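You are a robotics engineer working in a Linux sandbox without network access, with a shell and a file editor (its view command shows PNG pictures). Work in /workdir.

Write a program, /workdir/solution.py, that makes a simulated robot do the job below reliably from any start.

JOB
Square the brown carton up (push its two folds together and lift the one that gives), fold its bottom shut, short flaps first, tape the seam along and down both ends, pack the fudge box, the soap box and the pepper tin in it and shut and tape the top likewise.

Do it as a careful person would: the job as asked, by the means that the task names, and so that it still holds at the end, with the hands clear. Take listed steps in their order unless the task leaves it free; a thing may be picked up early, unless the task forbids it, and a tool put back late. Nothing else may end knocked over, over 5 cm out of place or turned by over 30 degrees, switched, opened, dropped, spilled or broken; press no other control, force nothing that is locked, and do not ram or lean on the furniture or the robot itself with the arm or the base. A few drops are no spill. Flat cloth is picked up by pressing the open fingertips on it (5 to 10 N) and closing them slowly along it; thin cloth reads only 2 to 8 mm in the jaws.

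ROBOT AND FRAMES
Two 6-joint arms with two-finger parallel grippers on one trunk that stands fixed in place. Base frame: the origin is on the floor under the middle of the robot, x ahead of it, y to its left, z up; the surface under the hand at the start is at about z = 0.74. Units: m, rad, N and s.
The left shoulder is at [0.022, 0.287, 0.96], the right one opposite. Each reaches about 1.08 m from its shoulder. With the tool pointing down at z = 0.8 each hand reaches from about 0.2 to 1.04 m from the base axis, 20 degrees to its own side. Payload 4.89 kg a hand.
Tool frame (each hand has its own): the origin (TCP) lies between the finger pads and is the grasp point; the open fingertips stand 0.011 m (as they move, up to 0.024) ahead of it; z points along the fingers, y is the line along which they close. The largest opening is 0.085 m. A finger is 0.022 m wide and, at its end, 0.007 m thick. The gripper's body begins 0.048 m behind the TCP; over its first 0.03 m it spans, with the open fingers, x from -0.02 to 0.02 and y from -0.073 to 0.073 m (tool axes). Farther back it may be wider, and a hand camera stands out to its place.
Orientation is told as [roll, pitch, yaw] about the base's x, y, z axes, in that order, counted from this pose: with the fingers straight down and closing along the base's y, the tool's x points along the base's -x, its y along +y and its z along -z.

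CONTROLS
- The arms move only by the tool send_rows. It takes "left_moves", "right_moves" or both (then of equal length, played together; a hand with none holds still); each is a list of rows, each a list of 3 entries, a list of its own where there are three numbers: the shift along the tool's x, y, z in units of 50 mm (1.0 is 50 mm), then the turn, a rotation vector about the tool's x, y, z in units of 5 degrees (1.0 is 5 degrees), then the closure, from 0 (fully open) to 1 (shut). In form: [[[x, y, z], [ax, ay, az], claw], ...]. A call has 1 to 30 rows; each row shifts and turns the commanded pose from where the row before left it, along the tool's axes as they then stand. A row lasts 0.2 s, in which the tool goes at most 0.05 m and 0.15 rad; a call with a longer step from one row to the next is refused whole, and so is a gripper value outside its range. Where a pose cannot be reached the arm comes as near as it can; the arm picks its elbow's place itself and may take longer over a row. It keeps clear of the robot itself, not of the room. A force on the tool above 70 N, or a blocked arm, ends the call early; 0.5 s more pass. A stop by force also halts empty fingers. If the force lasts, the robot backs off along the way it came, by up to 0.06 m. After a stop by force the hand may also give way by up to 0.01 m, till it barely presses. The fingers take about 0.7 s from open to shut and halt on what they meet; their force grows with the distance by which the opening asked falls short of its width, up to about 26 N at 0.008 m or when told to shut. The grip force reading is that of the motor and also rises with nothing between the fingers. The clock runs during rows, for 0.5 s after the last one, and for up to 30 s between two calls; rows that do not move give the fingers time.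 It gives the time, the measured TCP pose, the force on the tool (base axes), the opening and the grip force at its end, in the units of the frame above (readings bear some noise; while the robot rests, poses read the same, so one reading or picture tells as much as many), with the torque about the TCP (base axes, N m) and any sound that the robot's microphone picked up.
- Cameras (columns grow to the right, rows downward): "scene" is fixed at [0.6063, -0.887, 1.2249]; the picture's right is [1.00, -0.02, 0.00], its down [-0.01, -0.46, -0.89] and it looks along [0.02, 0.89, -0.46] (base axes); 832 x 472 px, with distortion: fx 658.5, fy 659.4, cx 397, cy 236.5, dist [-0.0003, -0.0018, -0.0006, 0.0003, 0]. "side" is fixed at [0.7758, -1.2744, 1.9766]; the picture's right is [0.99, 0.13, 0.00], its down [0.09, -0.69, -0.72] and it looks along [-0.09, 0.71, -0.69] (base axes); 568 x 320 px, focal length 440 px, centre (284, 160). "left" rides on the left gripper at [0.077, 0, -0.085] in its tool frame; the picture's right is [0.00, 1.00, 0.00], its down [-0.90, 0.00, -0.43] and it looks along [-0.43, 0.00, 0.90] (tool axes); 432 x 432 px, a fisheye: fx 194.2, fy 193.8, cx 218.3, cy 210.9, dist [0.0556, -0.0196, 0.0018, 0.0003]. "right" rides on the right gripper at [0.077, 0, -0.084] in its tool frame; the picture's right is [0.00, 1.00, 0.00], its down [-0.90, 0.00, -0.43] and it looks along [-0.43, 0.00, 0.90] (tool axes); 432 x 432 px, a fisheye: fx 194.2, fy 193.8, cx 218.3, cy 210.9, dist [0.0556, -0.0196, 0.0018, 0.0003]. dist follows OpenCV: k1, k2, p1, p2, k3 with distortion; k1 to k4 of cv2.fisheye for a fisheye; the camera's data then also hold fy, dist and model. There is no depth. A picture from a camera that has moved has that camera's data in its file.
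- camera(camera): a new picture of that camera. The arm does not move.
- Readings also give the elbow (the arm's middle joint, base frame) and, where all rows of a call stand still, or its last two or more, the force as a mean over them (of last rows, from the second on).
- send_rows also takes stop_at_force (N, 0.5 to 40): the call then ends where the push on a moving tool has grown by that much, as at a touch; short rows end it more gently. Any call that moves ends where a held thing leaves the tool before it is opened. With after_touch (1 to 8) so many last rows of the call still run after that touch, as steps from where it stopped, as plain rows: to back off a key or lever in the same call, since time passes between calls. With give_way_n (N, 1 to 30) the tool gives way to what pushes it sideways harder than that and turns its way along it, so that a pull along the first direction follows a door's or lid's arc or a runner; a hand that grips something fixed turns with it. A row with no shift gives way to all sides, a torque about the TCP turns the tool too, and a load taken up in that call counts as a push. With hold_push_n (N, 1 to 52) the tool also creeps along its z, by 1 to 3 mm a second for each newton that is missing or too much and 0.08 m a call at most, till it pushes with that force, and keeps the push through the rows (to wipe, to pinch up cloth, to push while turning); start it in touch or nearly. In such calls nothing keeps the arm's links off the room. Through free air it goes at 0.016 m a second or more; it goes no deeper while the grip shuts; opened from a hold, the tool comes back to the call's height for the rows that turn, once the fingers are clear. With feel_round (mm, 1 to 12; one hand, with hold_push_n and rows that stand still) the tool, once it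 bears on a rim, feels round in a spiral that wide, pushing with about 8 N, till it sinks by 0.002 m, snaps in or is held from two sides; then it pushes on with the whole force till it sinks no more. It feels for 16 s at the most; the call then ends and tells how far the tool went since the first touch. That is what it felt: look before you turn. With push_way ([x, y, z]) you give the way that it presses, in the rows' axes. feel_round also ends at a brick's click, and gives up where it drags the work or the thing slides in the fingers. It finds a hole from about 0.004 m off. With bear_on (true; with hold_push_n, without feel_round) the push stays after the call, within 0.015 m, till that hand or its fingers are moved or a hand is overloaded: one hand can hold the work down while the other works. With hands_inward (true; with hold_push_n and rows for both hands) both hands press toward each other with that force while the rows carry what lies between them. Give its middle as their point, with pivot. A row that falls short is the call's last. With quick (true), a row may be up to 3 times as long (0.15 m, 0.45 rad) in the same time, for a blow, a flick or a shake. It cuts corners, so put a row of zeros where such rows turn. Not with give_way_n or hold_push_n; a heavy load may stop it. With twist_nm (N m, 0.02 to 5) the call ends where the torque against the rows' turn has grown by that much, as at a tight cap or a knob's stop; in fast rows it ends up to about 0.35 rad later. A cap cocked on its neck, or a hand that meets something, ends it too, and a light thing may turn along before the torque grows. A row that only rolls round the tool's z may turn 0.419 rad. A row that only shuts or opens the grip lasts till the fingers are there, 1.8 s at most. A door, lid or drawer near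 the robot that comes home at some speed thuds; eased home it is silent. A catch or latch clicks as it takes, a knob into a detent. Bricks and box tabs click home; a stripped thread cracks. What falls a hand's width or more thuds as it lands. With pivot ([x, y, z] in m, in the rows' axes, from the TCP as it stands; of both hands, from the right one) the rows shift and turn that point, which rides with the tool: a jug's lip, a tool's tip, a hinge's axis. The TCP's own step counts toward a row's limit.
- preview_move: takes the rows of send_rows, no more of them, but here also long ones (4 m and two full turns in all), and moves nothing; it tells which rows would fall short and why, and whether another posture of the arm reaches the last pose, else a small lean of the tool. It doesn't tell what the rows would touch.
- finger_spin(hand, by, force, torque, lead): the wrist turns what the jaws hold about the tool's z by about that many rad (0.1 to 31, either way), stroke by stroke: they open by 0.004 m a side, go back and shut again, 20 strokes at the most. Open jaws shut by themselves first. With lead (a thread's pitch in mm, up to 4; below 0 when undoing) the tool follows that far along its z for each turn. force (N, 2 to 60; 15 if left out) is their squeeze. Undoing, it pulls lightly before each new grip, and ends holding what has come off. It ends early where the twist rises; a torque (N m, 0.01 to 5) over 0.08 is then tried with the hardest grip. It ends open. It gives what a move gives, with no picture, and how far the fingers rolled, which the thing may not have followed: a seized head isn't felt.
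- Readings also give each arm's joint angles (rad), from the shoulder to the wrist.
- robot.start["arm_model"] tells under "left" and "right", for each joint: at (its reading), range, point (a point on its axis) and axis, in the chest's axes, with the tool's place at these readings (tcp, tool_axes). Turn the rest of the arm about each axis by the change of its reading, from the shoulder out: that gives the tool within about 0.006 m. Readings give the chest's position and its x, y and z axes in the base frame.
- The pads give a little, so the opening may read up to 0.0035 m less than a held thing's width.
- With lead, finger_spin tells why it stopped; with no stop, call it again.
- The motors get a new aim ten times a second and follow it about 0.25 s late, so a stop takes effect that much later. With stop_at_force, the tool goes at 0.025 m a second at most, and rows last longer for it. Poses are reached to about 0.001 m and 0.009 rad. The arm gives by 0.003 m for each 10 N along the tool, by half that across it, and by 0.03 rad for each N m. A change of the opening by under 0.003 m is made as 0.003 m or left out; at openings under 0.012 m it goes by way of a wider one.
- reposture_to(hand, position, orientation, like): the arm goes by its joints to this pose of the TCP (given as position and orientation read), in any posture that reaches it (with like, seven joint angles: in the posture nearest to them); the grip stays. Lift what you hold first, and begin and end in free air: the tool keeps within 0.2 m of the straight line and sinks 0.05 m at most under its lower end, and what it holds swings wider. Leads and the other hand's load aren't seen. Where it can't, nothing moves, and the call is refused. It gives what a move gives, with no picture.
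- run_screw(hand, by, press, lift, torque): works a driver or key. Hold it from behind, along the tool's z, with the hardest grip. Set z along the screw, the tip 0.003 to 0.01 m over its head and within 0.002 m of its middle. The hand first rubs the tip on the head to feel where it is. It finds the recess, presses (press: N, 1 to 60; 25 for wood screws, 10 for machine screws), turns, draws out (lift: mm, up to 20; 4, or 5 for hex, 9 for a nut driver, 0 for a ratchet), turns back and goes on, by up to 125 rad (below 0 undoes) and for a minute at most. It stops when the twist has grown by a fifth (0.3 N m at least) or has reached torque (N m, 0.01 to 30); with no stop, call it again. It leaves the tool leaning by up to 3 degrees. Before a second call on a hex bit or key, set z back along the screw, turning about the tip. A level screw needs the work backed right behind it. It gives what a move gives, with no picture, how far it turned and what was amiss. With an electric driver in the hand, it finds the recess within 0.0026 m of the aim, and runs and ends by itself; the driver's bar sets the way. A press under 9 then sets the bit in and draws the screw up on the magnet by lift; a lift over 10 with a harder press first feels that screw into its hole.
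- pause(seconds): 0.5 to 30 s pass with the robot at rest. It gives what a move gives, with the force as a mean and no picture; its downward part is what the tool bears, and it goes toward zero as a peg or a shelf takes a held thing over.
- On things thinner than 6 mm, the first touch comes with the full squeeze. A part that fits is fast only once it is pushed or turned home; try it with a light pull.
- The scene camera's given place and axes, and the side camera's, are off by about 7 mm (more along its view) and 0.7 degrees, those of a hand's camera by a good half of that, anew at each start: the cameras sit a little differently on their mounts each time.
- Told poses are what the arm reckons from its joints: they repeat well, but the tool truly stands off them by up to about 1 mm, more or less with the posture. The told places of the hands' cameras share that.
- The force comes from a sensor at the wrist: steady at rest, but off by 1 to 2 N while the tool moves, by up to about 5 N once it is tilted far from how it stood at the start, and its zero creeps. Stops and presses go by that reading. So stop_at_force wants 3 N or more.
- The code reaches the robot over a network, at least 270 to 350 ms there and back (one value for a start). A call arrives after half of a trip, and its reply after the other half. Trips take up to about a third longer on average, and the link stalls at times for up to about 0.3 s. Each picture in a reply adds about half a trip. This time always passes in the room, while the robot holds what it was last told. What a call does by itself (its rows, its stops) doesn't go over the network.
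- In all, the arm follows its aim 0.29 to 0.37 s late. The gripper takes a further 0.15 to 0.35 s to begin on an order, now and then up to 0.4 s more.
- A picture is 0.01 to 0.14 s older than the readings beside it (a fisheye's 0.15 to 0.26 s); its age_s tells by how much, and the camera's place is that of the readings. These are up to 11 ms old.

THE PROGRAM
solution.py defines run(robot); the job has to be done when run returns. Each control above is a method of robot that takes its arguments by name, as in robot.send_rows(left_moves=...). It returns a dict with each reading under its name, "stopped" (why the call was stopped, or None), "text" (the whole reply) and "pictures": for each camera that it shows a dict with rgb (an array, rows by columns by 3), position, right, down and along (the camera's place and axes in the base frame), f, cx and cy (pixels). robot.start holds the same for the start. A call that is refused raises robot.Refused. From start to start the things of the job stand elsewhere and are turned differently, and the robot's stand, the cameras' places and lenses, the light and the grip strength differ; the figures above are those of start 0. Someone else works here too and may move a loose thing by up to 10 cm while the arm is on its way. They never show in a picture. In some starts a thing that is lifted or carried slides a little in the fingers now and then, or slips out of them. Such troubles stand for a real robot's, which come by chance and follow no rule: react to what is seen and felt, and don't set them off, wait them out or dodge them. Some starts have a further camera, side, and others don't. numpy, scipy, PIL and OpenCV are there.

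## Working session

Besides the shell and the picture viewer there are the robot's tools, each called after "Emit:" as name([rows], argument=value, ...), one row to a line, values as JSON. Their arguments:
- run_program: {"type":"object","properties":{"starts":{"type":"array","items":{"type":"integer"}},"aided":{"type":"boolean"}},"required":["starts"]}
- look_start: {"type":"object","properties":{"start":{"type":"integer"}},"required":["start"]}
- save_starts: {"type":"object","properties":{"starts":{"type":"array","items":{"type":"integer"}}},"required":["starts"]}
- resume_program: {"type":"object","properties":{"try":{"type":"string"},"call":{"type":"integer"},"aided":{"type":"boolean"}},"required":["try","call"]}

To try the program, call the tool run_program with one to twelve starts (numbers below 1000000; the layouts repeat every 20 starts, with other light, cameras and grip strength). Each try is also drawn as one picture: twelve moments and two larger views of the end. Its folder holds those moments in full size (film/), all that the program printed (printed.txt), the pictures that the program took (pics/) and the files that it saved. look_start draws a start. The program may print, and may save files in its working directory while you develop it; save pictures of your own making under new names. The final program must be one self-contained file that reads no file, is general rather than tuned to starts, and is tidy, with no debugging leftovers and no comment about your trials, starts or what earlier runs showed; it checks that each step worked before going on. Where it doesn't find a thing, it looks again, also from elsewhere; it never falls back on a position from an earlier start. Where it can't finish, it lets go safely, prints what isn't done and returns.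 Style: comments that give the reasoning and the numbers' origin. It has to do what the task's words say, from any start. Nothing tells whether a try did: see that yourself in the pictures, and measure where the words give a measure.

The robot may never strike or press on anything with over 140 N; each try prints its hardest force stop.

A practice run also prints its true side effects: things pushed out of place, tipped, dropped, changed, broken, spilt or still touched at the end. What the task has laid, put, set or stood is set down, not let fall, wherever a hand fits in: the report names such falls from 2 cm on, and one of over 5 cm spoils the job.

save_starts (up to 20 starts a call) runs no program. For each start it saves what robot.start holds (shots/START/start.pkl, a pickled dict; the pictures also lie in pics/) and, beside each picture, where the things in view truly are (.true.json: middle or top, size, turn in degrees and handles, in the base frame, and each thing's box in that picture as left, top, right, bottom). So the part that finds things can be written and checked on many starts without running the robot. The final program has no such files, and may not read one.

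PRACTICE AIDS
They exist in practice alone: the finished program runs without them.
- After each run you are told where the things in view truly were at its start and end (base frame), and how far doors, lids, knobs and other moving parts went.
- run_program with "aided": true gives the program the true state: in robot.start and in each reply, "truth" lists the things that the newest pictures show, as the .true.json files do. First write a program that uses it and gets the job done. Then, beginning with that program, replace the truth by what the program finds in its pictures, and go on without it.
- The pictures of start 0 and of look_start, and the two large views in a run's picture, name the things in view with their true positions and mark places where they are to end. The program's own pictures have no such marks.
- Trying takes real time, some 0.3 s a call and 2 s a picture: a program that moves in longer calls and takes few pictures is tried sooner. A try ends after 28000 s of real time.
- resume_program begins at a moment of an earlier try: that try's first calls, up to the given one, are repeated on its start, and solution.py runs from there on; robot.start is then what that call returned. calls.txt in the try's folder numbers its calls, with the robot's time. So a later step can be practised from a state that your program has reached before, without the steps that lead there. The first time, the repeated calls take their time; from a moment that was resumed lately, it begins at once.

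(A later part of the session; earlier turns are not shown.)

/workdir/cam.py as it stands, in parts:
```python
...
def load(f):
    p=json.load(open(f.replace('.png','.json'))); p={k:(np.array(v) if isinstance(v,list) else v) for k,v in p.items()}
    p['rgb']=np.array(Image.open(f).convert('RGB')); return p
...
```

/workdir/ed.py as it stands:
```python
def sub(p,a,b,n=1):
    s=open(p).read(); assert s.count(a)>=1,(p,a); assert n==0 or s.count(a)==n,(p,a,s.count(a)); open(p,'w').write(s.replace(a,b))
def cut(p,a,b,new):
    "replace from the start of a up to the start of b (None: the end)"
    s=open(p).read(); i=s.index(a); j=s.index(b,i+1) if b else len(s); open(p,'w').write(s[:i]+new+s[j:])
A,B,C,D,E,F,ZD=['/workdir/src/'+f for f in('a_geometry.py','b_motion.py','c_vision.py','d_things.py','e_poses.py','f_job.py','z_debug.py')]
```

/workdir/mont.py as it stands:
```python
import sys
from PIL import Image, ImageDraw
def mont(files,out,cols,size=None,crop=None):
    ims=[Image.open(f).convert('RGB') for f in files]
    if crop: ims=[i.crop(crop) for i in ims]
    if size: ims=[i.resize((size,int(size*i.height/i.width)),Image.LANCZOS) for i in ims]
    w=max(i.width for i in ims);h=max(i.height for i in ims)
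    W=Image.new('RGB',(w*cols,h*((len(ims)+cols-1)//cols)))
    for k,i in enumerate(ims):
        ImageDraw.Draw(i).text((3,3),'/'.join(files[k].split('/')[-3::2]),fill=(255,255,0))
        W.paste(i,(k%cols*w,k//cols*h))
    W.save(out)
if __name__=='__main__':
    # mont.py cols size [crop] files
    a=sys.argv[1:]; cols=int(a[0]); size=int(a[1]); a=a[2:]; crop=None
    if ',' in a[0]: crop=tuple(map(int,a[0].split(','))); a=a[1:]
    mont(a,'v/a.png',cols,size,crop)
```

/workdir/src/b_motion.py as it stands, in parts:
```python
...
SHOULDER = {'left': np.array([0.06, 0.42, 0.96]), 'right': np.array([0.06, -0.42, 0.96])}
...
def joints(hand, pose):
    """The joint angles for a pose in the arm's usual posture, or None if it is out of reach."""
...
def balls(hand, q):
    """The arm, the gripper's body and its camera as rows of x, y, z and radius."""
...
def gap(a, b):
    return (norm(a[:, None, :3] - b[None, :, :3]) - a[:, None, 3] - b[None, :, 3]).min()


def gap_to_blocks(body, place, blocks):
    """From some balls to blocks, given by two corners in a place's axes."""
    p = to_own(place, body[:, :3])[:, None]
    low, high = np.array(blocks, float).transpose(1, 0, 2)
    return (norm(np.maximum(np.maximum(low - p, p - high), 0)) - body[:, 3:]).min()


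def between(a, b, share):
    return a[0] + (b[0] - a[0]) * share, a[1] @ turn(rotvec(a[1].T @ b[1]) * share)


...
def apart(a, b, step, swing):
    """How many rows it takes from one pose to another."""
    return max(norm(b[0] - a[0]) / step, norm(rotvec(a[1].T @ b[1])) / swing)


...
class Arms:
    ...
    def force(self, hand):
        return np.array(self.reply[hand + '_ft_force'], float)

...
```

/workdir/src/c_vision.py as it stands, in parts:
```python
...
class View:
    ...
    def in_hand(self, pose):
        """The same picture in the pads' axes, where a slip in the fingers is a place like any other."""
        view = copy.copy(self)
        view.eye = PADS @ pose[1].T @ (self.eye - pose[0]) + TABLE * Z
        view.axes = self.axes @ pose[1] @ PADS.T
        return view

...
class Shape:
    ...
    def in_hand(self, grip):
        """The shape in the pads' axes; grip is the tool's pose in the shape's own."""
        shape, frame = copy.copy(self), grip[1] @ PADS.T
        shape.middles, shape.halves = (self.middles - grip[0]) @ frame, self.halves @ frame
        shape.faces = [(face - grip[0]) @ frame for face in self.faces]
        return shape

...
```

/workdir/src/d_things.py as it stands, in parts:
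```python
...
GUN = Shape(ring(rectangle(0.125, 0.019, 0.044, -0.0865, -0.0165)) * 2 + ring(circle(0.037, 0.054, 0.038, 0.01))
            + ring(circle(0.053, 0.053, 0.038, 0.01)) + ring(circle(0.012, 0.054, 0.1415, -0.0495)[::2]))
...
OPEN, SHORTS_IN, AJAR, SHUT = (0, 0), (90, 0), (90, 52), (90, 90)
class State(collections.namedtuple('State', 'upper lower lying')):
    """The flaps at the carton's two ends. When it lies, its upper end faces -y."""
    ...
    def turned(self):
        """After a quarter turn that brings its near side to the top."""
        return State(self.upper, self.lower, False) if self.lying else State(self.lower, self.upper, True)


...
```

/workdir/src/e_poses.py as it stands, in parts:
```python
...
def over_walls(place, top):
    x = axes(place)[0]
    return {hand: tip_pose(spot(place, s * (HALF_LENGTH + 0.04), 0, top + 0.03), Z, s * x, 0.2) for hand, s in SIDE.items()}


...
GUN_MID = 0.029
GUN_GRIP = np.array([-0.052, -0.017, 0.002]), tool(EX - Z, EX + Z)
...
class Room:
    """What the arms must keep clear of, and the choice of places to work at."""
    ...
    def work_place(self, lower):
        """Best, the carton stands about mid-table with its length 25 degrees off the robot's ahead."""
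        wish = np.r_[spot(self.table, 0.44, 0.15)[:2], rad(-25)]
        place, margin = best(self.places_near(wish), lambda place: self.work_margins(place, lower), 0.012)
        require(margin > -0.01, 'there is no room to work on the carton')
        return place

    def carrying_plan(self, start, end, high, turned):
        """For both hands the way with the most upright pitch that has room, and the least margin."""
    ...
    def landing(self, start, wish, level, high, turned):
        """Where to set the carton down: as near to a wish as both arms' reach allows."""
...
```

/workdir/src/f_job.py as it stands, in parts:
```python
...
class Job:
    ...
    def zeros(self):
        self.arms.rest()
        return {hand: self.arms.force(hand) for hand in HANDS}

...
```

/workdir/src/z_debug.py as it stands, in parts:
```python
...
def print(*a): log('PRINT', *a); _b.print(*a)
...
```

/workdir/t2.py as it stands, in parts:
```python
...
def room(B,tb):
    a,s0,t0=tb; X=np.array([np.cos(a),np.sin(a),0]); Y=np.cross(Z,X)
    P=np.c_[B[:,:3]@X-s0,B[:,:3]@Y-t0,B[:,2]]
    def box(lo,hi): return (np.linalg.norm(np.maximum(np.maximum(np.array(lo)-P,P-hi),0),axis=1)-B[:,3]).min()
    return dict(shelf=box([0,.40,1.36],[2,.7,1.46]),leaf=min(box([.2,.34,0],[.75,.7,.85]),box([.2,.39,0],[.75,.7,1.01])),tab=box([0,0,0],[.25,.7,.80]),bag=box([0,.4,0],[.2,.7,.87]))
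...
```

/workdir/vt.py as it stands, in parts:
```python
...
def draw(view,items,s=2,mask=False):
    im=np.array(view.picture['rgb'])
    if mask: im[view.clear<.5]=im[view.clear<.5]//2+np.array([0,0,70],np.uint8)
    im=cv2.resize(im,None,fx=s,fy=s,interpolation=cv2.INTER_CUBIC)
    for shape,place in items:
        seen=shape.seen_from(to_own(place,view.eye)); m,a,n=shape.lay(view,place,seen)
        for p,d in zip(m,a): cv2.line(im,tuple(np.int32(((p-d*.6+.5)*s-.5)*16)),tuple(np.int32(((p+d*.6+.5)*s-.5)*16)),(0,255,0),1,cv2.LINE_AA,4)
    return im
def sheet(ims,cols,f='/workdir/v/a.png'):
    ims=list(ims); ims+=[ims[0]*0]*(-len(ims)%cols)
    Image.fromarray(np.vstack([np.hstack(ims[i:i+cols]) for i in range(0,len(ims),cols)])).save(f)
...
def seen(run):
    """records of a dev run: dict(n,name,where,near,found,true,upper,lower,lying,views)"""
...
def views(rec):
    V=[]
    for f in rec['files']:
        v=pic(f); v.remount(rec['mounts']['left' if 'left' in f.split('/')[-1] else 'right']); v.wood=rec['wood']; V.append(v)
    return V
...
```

```bash
cd /workdir && grep "roll " runs/024_start13/log.txt | cut -c1-150 | sed -n '4,38p'; echo; grep "roll " runs/024_start0/log.txt | cut -c1-150 | sed -n '1,18p'; python3 - <<'E'
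from vt import *
ims=[]
for run,ks in (('024_start13',(0,2,7)),('024_start0',(0,1,3))):
    R=[r for r in seen(run) if r['name'].startswith('slip')]
    sh=GUN.in_hand((GUN_GRIP[0]+GUN_MID*Z,GUN_GRIP[1]))
    for k in ks:
        r=R[k]; ims.append(draw(views(r)[0].in_hand(r['extra']),[(sh,r['found'])],1))
sheet(ims,3)
E
```

```text
 279 125    roll 122 5 a0 n-10 at [137.  -0.   8.] F [ 5.3 -0.1 -1. ] off [3.9 0. ] FL [ 0.  1. 18.] 1
 281 126    roll 122 25 a0 n-10 at [136.  -0.  29.] F [ 5.5 -0.  -0.9] off [2.9 0. ] FL [ 0.  1. 17.] 1
 283 127    roll 122 45 a0 n-10 at [136.  -0.  49.] F [ 6.4  0.4 -0.3] off [2.8 0. ] FL [-0.  1. 17.] 1
 284 128    roll 122 50 a25 n-10 at [129.   0.  61.] F [-0.1 -0.  -1. ] off [ 2.8 -3. ] FL [ 0.  1. 17.] 0
 286 129    roll 122 50 a45 n-10 at [129.   0.  61.] F [ 0.1  0.3 -0.6] off [ 2.8 -5.3] FL [ 1.  1. 17.] 0
 287 130    roll 122 50 a65 n-10 at [127.  -0.  61.] F [ 0.4 -0.  -0.6] off [ 2.8 -6.2] FL [ 0.  1. 17.] 0
 288 131    roll 122 50 a90 n-10 at [126.  -0.  61.] F [2.5 0.1 1.5] off [ 2.8 -7.1] FL [ 1.  1. 17.] 0
 290 132    roll 110 50 a90 n-10 at [125.  -0.  61.] F [10.5  0.8  9.3] off [ 2.8 -6.8] FL [ 0.  1. 17.] 1
 291 133    roll 95 50 a90 n-10 at [96. -1. 63.] F [1.3 0.  9.4] off [ 2.8 -6.4] FL [ 0.  0. 16.] 1
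 293 134    roll 78 50 a90 n-10 at [80. -1. 63.] F [2.2 0.2 9.9] off [ 2.8 -6. ] FL [-1.  0. 17.] 1
 295 135    roll 60 50 a90 n-10 at [61. -1. 63.] F [2.  0.  9.6] off [ 2.8 -5.6] FL [-0.  0. 17.] 1
 303 140    roll 60 50 a90 n-10 at [60. -2. 63.] F [ 0.7 -0.4  6.7] off [ 2.8 -5.9] FL [-0.  0.  0.] 0
 305 141    roll 40 50 a90 n-10 at [43. -1. 63.] F [1.5 0.  8.1] off [ 2.8 -5.9] FL [-0. -0.  0.] 0
 308 142    roll 15 50 a90 n-10 at [18. -0. 63.] F [1.4 0.2 8.2] off [ 2.8 -5.8] FL [-0.  0.  0.] 1
 310 143    roll -10 50 a90 n-3 at [-8. -1. 63.] F [1.  0.  6.5] off [ 2.8 -6.1] FL [-0. -0.  0.] 1
 314 144    roll -35 50 a90 n8 at [-33.  -1.  63.] F [ 1.8 -0.6  7.3] off [ 2.8 -6.2] FL [-0.  0.  0.] 1
 318 145    roll -60 50 a90 n21 at [-59.  -1.  63.] F [ 0.9 -0.7  7.3] off [ 2.8 -6.3] FL [-0.  0.  0.] 1
 322 146    roll -85 50 a90 n35 at [-84.  -1.  63.] F [ 1.7 -0.6  6.6] off [ 2.8 -6.7] FL [-0.  0.  0.] 2
 326 147    roll -105 50 a90 n48 at [-105.   -1.   63.] F [ 0.9 -1.5  8. ] off [ 2.8 -6.7] FL [-0.  0. -0.] 1
 339 157    roll -105 50 a90 n48 at [-105.   -3.   63.] F [ 0.6 -0.9  8. ] off [ 2.8 -6.7] FL [-2.  1. 19.] 0
 342 158    roll -122 50 a90 n58 at [-127.    0.   58.] F [-4.  -0.5  4.6] off [ 2.8 -7. ] FL [-2. -0. 18.] 0
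 344 159    roll -122 50 a115 n58 at [-129.   -0.   57.] F [-0.2 -1.   0.8] off [ 5.7 -7. ] FL [-2.  0. 19.] 0
 345 160    roll -122 50 a135 n58 at [-129.   -1.   57.] F [-1.5 -0.7  1.7] off [ 6.2 -7. ] FL [-2.  0. 18.] 0
 346 161    roll -122 50 a160 n58 at [-129.   -1.   57.] F [-2.9 -0.6  5.4] off [ 6.3 -7. ] FL [-2.  0. 18.] 0
 347 162    roll -122 50 a180 n58 at [-128.    0.   57.] F [-6.9 -0.4 10.2] off [ 5.3 -7. ] FL [-2.  0. 18.] 0
 349 163    roll -122 35 a180 n58 at [-128.    2.   53.] F [-16.4   0.6  22.5] off [ 2.3 -7. ] FL [ 2. -0. 16.] 0
 350 164    roll -122 20 a180 n58 at [-130.    4.   43.] F [-19.8  -0.5  26.9] off [-0.7 -7. ] FL [ 5. -0. 15.] 0
 352 165    roll -122 3 a180 n58 at [-134.   -0.    4.] F [ 1.1 -1.3 -0.3] off [ 2.3 -7. ] FL [ 5.  1. 15.] 0
 354 166    roll -122 -12 a180 n58 at [-131.   -1.  -12.] F [ 0.5 -0.6 -0.7] off [ 5.3 -7. ] FL [ 4.  1. 16.] 0
 357 167    roll -122 -12 a180 n50 at [-125.    0.  -10.] F [ 0.2 -0.6 -0.7] off [ 8.3 -7. ] FL [ 4.  1. 16.] 0
 358 168    roll -122 -12 a180 n47 at [-124.    0.  -11.] F [-0.8 -0.7 -0.8] off [11.3 -7. ] FL [ 4.  1. 16.] 0
 360 169    roll -122 -12 a180 n44 at [-123.   -1.  -13.] F [-3.5 -1.3 -0.9] off [13.6 -7. ] FL [ 4.  1. 16.] 0
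 361 170    roll -122 -12 a180 n41 at [-124.    1.  -12.] F [-9.5 -0.9  2.2] off [11.2 -7. ] FL [ 5.  1. 15.] 0
 478 224    roll 122 -12 a0 n-10 at [138.   1.  -8.] F [ 0.8 -0.  -0.4] off [9. 0.] FL [ 1.  1. 17.] 0
 480 225    roll 122 -12 a0 n-10 at [138.   1.  -9.] F [ 3.2  0.6 -0.7] off [6. 0.] FL [ 0.  1. 18.] 0

 320 140    roll 122 -12 a0 n-10 at [138.  -1.  -8.] F [ 1.1 -0.1  0.1] off [9. 0.] FL [ 1.  0. 18.] 0
 322 141    roll 122 -12 a0 n-10 at [138.  -1.  -9.] F [ 2.5 -0.1  0. ] off [6. 0.] FL [ 1.  0. 18.] 0
 323 142    roll 122 -12 a0 n-10 at [138.  -1. -10.] F [ 4.9 -0.5  0.4] off [4.4 0. ] FL [ 1.  1. 18.] 0
 324 143    roll 122 -12 a0 n-10 at [138.  -1. -10.] F [ 4.9 -0.3  0.3] off [2.9 0. ] FL [ 1.  0. 18.] 0
 326 144    roll 122 -12 a0 n-10 at [137.  -1. -11.] F [ 6.5 -0.3  0.7] off [2.9 0. ] FL [ 1.  0. 18.] 0
 328 145    roll 122 5 a0 n-10 at [137.  -2.   6.] F [ 5.7 -0.2 -0.9] off [2.2 0. ] FL [ 1.  0. 18.] 1
 330 146    roll 122 25 a0 n-10 at [137.  -2.  26.] F [ 5.8 -0.3 -0.6] off [1.5 0. ] FL [ 1.  0. 17.] 1
 332 147    roll 122 45 a0 n-10 at [136.  -2.  47.] F [ 5.8  0.1 -1.1] off [0.9 0. ] FL [ 0.  0. 18.] 1
 334 148    roll 122 50 a25 n-10 at [133.  -1.  59.] F [ 3.5 -0.2  2.2] off [ 0.9 -1.3] FL [ 1.  0. 18.] 1
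 335 149    roll 122 50 a45 n-10 at [131.  -2.  61.] F [3.6 0.1 2.5] off [ 0.9 -1.6] FL [ 1.  0. 18.] 0
 336 150    roll 122 50 a65 n-10 at [131.  -1.  62.] F [ 4.4 -0.   1.2] off [ 0.9 -2. ] FL [ 1.  1. 18.] 0
 337 151    roll 122 50 a90 n-10 at [130.  -1.  62.] F [ 6.2 -0.5  2.3] off [ 0.9 -2.6] FL [ 1.  0. 18.] 0
 339 152    roll 110 50 a90 n-10 at [127.   1.  62.] F [11.4  2.1  9.5] off [ 0.9 -2.3] FL [ 0. -1. 18.] 0
 341 153    roll 95 50 a90 n-10 at [116.   4.  65.] F [13.5  3.4 12.8] off [ 0.9 -1.1] FL [ 0. -2. 18.] 0
 343 154    roll 78 50 a90 n-10 at [99.  3. 67.] F [12.7  2.  18.8] off [0.9 1.5] FL [ 0. -2. 17.] 0
 345 155    roll 60 50 a90 n-10 at [81.  6. 69.] F [11.8  4.9 16.5] off [0.9 3.6] FL [ 1. -3. 17.] 0
 453 208    roll 122 -12 a0 n-10 at [139.   1.  -9.] F [ 0.4 -0.4 -0.4] off [9. 0.] FL [-2.  0. 16.] 0
 454 209    roll 122 -12 a0 n-10 at [139.   1. -10.] F [ 2.1 -0.1 -0.2] off [6. 0.] FL [-2.  0. 16.] 0
```

View /workdir/v/a.png

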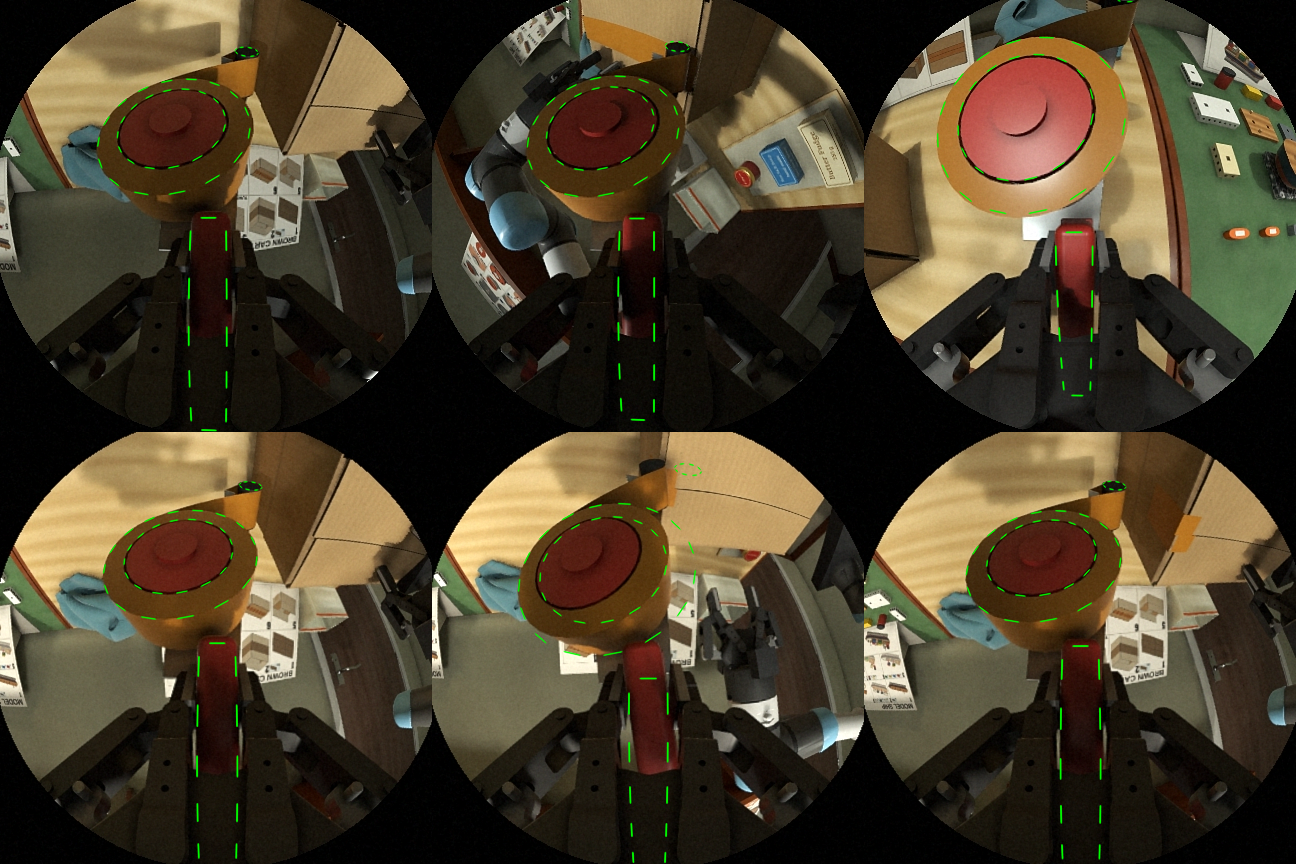

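```bash
cd /workdir && grep -v "roll " runs/024_start6/log.txt | cut -c1-150 | sed -n '3,22p'; echo; grep -v "roll " runs/024_start8/log.txt | cut -c1-190 | sed -n '4,60p'; grep "roll " runs/024_start8/log.txt | cut -c1-150 | sed -n '5,26p'
```

```text
  21 15 mount [ 2.5 -1.4 -1.1  5.8  2.5 -0.1] (160, 188)
  21 15   survey [1 -1 -0.5] [-4 0 -0.0] [1 -0 88.6] [-1 1 -3.2] [-1 1 -0.7] [0.61 0.59 0.69] depth 0.44
  21 15 >> square_up
  31 19 slide_flat<square_up flat 0.43/149 True  moved [0 1 0.3] err [1 0 -0.2]
  54 34 slide_flat<square_up flat 0.46/156 True  moved [5 2 0.5] err [2 0 0.5]
  59 38 square_up flat 0.28/85 True  moved [-0 0 0.5] err [2 1 1.1]
  67 43 square_up flat 0.38/17 True  moved [0 2 0.6] err [2 3 1.7]
  70 45   ! square_up ['touch']
 117 61 skew 0 0.60 moved [-2 -0 0.2] err [-1 0 0.8] 
 117 61 >> turn_over
 126 65 find_carton<carry<turn_over carton 0.59/34 moved [1 1 -0.2] err [1 2 0.5] 
 126 66   ! carry<turn_over ["right hand out of reach, approached as far as the arm can: row 9 (row 9: the arm would meet the robot's body; short by 0
 133 67   ! free_hands<turn_over ["right hand out of reach, approached as far as the arm can: row 1 (row 1: the arm would meet the robot's body; short
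 135 68   ! free_hands<turn_over ["right hand out of reach, approached as far as the arm can: row 1 (row 1: the arm would meet the robot's body; short
 145 75 expect<turn_over carton 0.55/99 (old)
 145 75 expect<turn_over carton 0.22/157 moved [5 -61 -6.7] err [6 -59 -6.2] 
 145 75 PRINT turn over, try 1: the carton has not turned over
 154 79 >> turn_over
 160 83 find_carton<carry<turn_over carton 0.60/32 moved [1 1 -0.2] err [1 1 0.7] 
 160 84   ! carry<turn_over ["right hand out of reach, approached as far as the arm can: row 9 (row 9: the arm would meet the robot's body; short by 0

  22 15   survey [-0 -1 0.0] [-3 2 0.4] [3 -1 11.0] [1 -1 -0.0] [0 -2 0.3] [0.55 0.71 0.72] depth 0.34
  22 15 >> square_up
  32 19 slide_flat<square_up flat 0.49/152 True  moved [1 1 -0.3] err [1 1 -0.3]
  55 33 slide_flat<square_up flat 0.51/155 True  moved [2 4 0.7] err [2 2 0.4]
  59 37 square_up flat 0.58/72 True  moved [-2 -1 0.1] err [-0 1 0.5]
  67 42 square_up flat 0.50/23 True  moved [-1 -0 -0.1] err [-1 1 0.3]
  70 44   ! square_up ['touch']
 117 60 skew 0 0.63 moved [-1 -1 -0.3] err [1 -1 -0.5] 
 117 60 >> turn_over
 125 64 find_carton<carry<turn_over carton 0.60/32 moved [2 1 1.5] err [2 0 0.9] 
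 148 72   ! release_carton<carry<turn_over ['touch']
 159 78 expect<turn_over carton 0.32/112 (old)
 159 78 expect<turn_over carton 0.69/145 moved [0 2 0.0] err [-1 1 -1.0] 
 159 78 >> fold_short_flaps
 166 82 find_carton<fold_short_flaps carton 0.63/62 moved [3 -1 1.4] err [1 -0 0.4] 
 199 92 expect<fold_short_flaps carton 0.60/144 (old)
 199 92 expect<fold_short_flaps carton 0.71/154 moved [-1 1 -1.0] err [-1 1 -0.8] lbf92
 199 92 >> fold_long_flaps
 206 96 find_carton<fold_long_flaps carton 0.59/74 moved [-1 -2 0.6] err [-2 -1 -0.1] lbf92
 236 106 expect<fold_long_flaps carton 0.46/149 (old)
 236 106 expect<fold_long_flaps carton 0.58/151 moved [2 -7 -0.2] err [0 1 -0.1] Bbf52 fbf53
 236 106 >> tape
 243 109 find_carton<tape carton 0.42/57 moved [-1 -0 0.7] err [-1 1 0.6] Bbf52 fbf53
 258 117 >> take_gun
 266 120 take_gun<tape gun 0.70/54 True  moved [4 -2 -1.1] err [2 -0 -0.7]
 274 125 take_gun<tape gun 0.63/48 True  moved [-2 -3 1.6] err [-0 -3 0.9]
 298 136 check_gun<tape slip 0.69/40 [-2.5 -0.5  0.2] true dz dx [ 0. -1. -1.]
 329 155 check_gun<tape slip 0.70/40 [ 0.  -1.1  4.7] true dz dx [-1.  2. -1.]
 376 178 PRINT tape, try 1: a hand finds nothing to press on
 380 180 >> put_gun_back
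 380 181   ! put_gun_back<free_hands ['heard: snap', 'stopped in row 30 (left hand): the force on the tool passed its limit at 76 N (the readings are from after the stop) (hand on the ']
 386 181 >> put_gun_back
 386 182   ! put_gun_back<free_hands ['stopped in row 5 (left hand): the force on the tool passed its limit at 94 N (the readings are from after the stop) (hand on the o']
 392 184 >> tape
 392 185   ! tape ['stopped in row 4 (left hand): the force on the tool passed its limit at 81 N (the readings are from after the stop) (hand on the o']
 393 185 PRINT tape, try 2: a move ended early (stopped in row 4 (left hand): the force on the tool passed its limit at 81 N (the readings are from after the stop) (hand on the other arm); t
 396 187 >> put_gun_back
 406 191 check_gun<put_gun_back<free_hands slip 0.34/46 [-6.   5.9  1.5] true dz dx [-2. 10. -3.]
 406 192   ! put_gun_back<free_hands ['touch']
 421 197 >> tape
 426 200 find_carton<tape carton 0.38/24 moved [2 6 -16.5] err [245 143 4.6] 
 430 203 find_carton<tape carton 0.27/51 moved [-53 -145 -18.1] err [248 -18 3.0] 
 435 206 find_carton<tape carton 0.39/24 moved [2 7 -16.5] err [244 143 4.7] 
 439 209 find_carton<tape carton 0.34/41 moved [263 175 15.9] err [427 394 37.0] 
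 444 212 find_carton<tape carton 0.40/23 moved [2 7 -16.4] err [244 143 4.7] 
 448 215 find_carton<tape carton 0.42/26 moved [-3 19 -0.0] err [240 162 4.7] 
 451 218 find_carton<tape carton 0.43/27 moved [-0 8 -0.0] err [239 170 4.6] 
 474 232 PRINT tape, try 3: a hand finds nothing to press on
 480 236 FAILED Trouble('a hand finds nothing to press on') 
 307 141    roll 122 5 a0 n-10 at [135.  -3.   7.] F [ 5.5  0.1 -1.2] off [1.7 0. ] FL [-1.  1. 18.] 1
 309 142    roll 122 25 a0 n-10 at [135.  -3.  27.] F [ 5.5 -0.6 -0.6] off [0.8 0. ] FL [-1.  1. 18.] 1
 311 143    roll 122 45 a0 n-10 at [134.  -3.  48.] F [ 6.3 -0.1 -0.8] off [0.6 0. ] FL [-1.  0. 18.] 1
 312 144    roll 122 50 a25 n-10 at [128.  -3.  61.] F [ 1.6 -0.4  2.6] off [ 0.6 -3. ] FL [-1.  0. 17.] 1
 313 145    roll 122 50 a45 n-10 at [128.  -3.  61.] F [ 1.8 -0.3  3. ] off [ 0.6 -3.7] FL [-1.  1. 18.] 0
 315 146    roll 122 50 a65 n-10 at [127.  -2.  61.] F [ 2.6 -0.4  2.2] off [ 0.6 -4. ] FL [-1.  1. 17.] 0
 316 147    roll 122 50 a90 n-10 at [127.  -2.  61.] F [ 4.3 -0.2  3.5] off [ 0.6 -4.4] FL [-1.  0. 17.] 0
 317 148    roll 110 50 a90 n-10 at [125.  -2.  62.] F [10.9  0.4  9.1] off [ 0.6 -4.1] FL [-1.  0. 17.] 0
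 319 149    roll 95 50 a90 n-10 at [116.   2.  64.] F [14.6  2.  15.3] off [ 0.6 -2.4] FL [-2. -1. 18.] 0
 321 150    roll 78 50 a90 n-10 at [99.  3. 67.] F [14.   2.5 17.7] off [ 0.6 -0. ] FL [-2. -1. 17.] 0
 323 151    roll 60 50 a90 n-10 at [82.  7. 69.] F [13.9  5.4 14.8] off [0.6 1.6] FL [-2. -4. 17.] 0
 331 156    roll 60 50 a90 n-10 at [63. -2. 66.] F [-0.  -0.4  0.4] off [ 0.6 -0.2] FL [ 0. -0.  1.] 0
 333 157    roll 40 50 a90 n-10 at [42. -2. 64.] F [-0.2 -0.5  0.4] off [ 0.6 -2. ] FL [ 0. -1.  1.] 0
 336 158    roll 15 50 a90 n-10 at [17. -2. 62.] F [ 0.8 -0.5 -0.4] off [ 0.6 -4.1] FL [-0. -0.  1.] 0
 339 159    roll -10 50 a90 n-3 at [-9. -2. 61.] F [ 0.5 -0.4  0.2] off [ 0.6 -5.5] FL [ 0. -1.  1.] 0
 342 160    roll -35 50 a90 n8 at [-32.  -2.  61.] F [ 3.1 -1.4  4.1] off [ 0.6 -6.1] FL [ 0. -0.  1.] 0
 346 161    roll -60 50 a90 n21 at [-59.  -4.  60.] F [ 4.9 -1.3  1.9] off [ 0.6 -7.1] FL [ 0. -0.  1.] 0
 350 162    roll -85 50 a90 n35 at [-87.  -3.  58.] F [ 4.9 -0.5  2.7] off [ 0.6 -8.8] FL [ 0. -0.  1.] 0
 354 163    roll -105 50 a90 n48 at [-105.   -4.   57.] F [ 6.2 -0.8  3.2] off [  0.6 -11.1] FL [-0. -0.  1.] 0
```

```bash
cd /workdir
python3 - <<'E'
from vt import *
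st=pickle.load(open('runs/024_start6/state_61.pkl','rb')); room=Room(None); room.__dict__=st['room']; c=st['carton']; print(c,room.table)
s0=State(OPEN,OPEN,True); s1=s0.turned(); high=np.hypot(s0.level,s1.level)+.018
w=room.work_place(OPEN); print('wish',w); pl,m=room.landing((c,s0.level),w,s1.level,high,90); print(pl,m)
ways,m=room.carrying_plan((c,s0.level),(pl,s1.level),high,90)
a=over_walls(c,s0.top)['right']; b=ways['right'][0]; n=int(apart(a,b,.025,.1))+1; print(n)
for k in range(n+1):
    p=between(a,b,k/n); q=joints('right',p); B=balls('right',q); g=[gap_to_blocks(x[None],np.zeros(3),[([-0.11, -0.56, -0.1], [0.17, 0.56, 0.06]), ([-0.12, -0.05, 0], [-0.02, 0.05, 0.7]),([-0.12, -0.125, 0.66], [0.02, 0.125, 0.8])]) for x in B]; i=np.argmin(g)
    print(k,q.round(2),i,B[i],round(g[i],3))
E
grep -a "would meet" runs/024_start6/log.txt | head -3; python3 mont.py 2 600 runs/024_start6/film/{05,06}*
```

```text
[ 0.43  -0.097 -1.338] [ 0.309  0.29  -1.565]
wish [ 0.482 -0.149 -0.436]
[ 0.442 -0.149 -0.436] 0.006473313593713792
9
0 [ 0.07 -0.07  2.12  2.05  1.57 -1.73] 0 [ 0.05  -0.282  0.96   0.06 ] 0.1
1 [ 0.04 -0.1   2.21  2.19  1.51 -1.78] 5 [ 0.013 -0.284  1.383  0.06 ] 0.1
2 [-0.   -0.12  2.3   2.33  1.45 -1.83] 5 [ 0.01  -0.282  1.382  0.06 ] 0.098
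3 [-0.05 -0.12  2.39  2.48  1.38 -1.88] 5 [ 0.014 -0.28   1.382  0.06 ] 0.096
4 [-0.1  -0.11  2.47  2.63  1.3  -1.93] 5 [ 0.026 -0.278  1.382  0.06 ] 0.094
5 [-0.15 -0.08  2.55  2.8   1.21 -1.98] 5 [ 0.047 -0.279  1.384  0.06 ] 0.097
6 [-0.21 -0.02  2.63  2.98  1.12 -2.03] 0 [ 0.089 -0.285  0.96   0.06 ] 0.1
7 [-0.27  0.09  2.7   3.19  1.02 -2.08] 0 [ 0.097 -0.287  0.96   0.06 ] 0.1
8 [-0.34  0.24  2.76  3.42  0.92 -2.14] 0 [ 0.106 -0.29   0.96   0.06 ] 0.1
9 [-0.4   0.45  2.8   3.69  0.81 -2.19] 0 [ 0.114 -0.293  0.96   0.06 ] 0.1
 126 66   ! carry<turn_over ["right hand out of reach, approached as far as the arm can: row 9 (row 9: the arm would meet the robot's body; short by 0.008 m and"]
 133 67   ! free_hands<turn_over ["right hand out of reach, approached as far as the arm can: row 1 (row 1: the arm would meet the robot's body; short by 0.008 m and"]
 135 68   ! free_hands<turn_over ["right hand out of reach, approached as far as the arm can: row 1 (row 1: the arm would meet the robot's body; short by 0.008 m and"]
```

View /workdir/v/a.png

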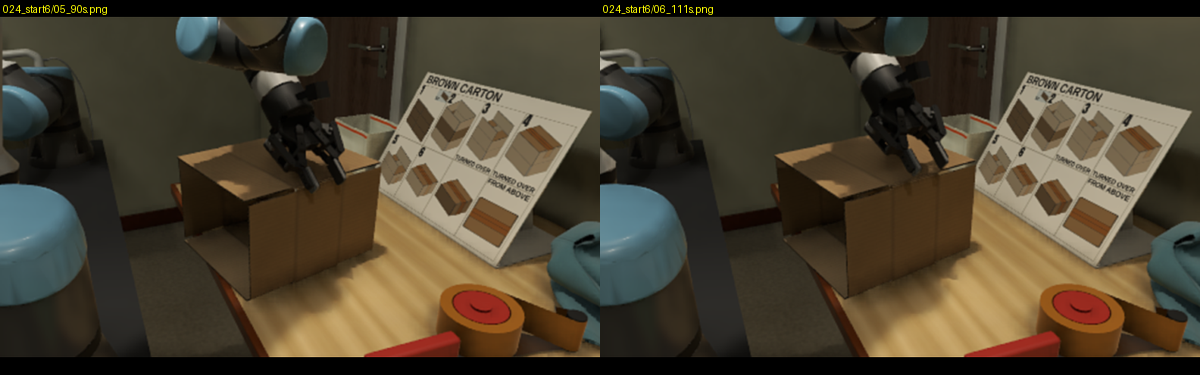

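```bash
cd /workdir && python3 - <<'E'
from vt import *
for q in ([-0.27,0.09,2.7,3.19,1.02,-2.08],[-0.34,0.24,2.76,3.42,0.92,-2.14],[-0.4,0.45,2.8,3.69,0.81,-2.19]):
    B=balls('right',np.array(q)); ped=np.array([np.r_[SHOULDER['right']-[0,0,h],.06] for h in (0,.05,.1,.15)])
    print([round(gap(B[a:b],ped),3) for a,b in((14,17),(17,21),(21,24),(24,33))],[round(gap(B[a:b],B[:6]),3) for a,b in((17,21),(21,24),(24,33))],B[17:25,:3].round(2).tolist()[::3])
E
ls runs/021_start0; head -c 1500 runs/021_start0/printed.txt
```

```text
[np.float64(0.077), np.float64(0.076), np.float64(0.119), np.float64(0.202)] [np.float64(0.061), np.float64(0.061), np.float64(0.146)] [[0.22, -0.49, 1.02], [0.26, -0.34, 1.02], [0.35, -0.36, 1.05]]
[np.float64(0.053), np.float64(0.053), np.float64(0.1), np.float64(0.177)] [np.float64(0.041), np.float64(0.041), np.float64(0.114)] [[0.2, -0.49, 0.98], [0.25, -0.35, 0.98], [0.34, -0.38, 1.03]]
[np.float64(0.038), np.float64(0.037), np.float64(0.089), np.float64(0.156)] [np.float64(0.028), np.float64(0.028), np.float64(0.081)] [[0.18, -0.49, 0.95], [0.24, -0.35, 0.95], [0.33, -0.39, 1.0]]
calls.txt
film
film.png
head.txt
pics
printed.txt
solution.py
```

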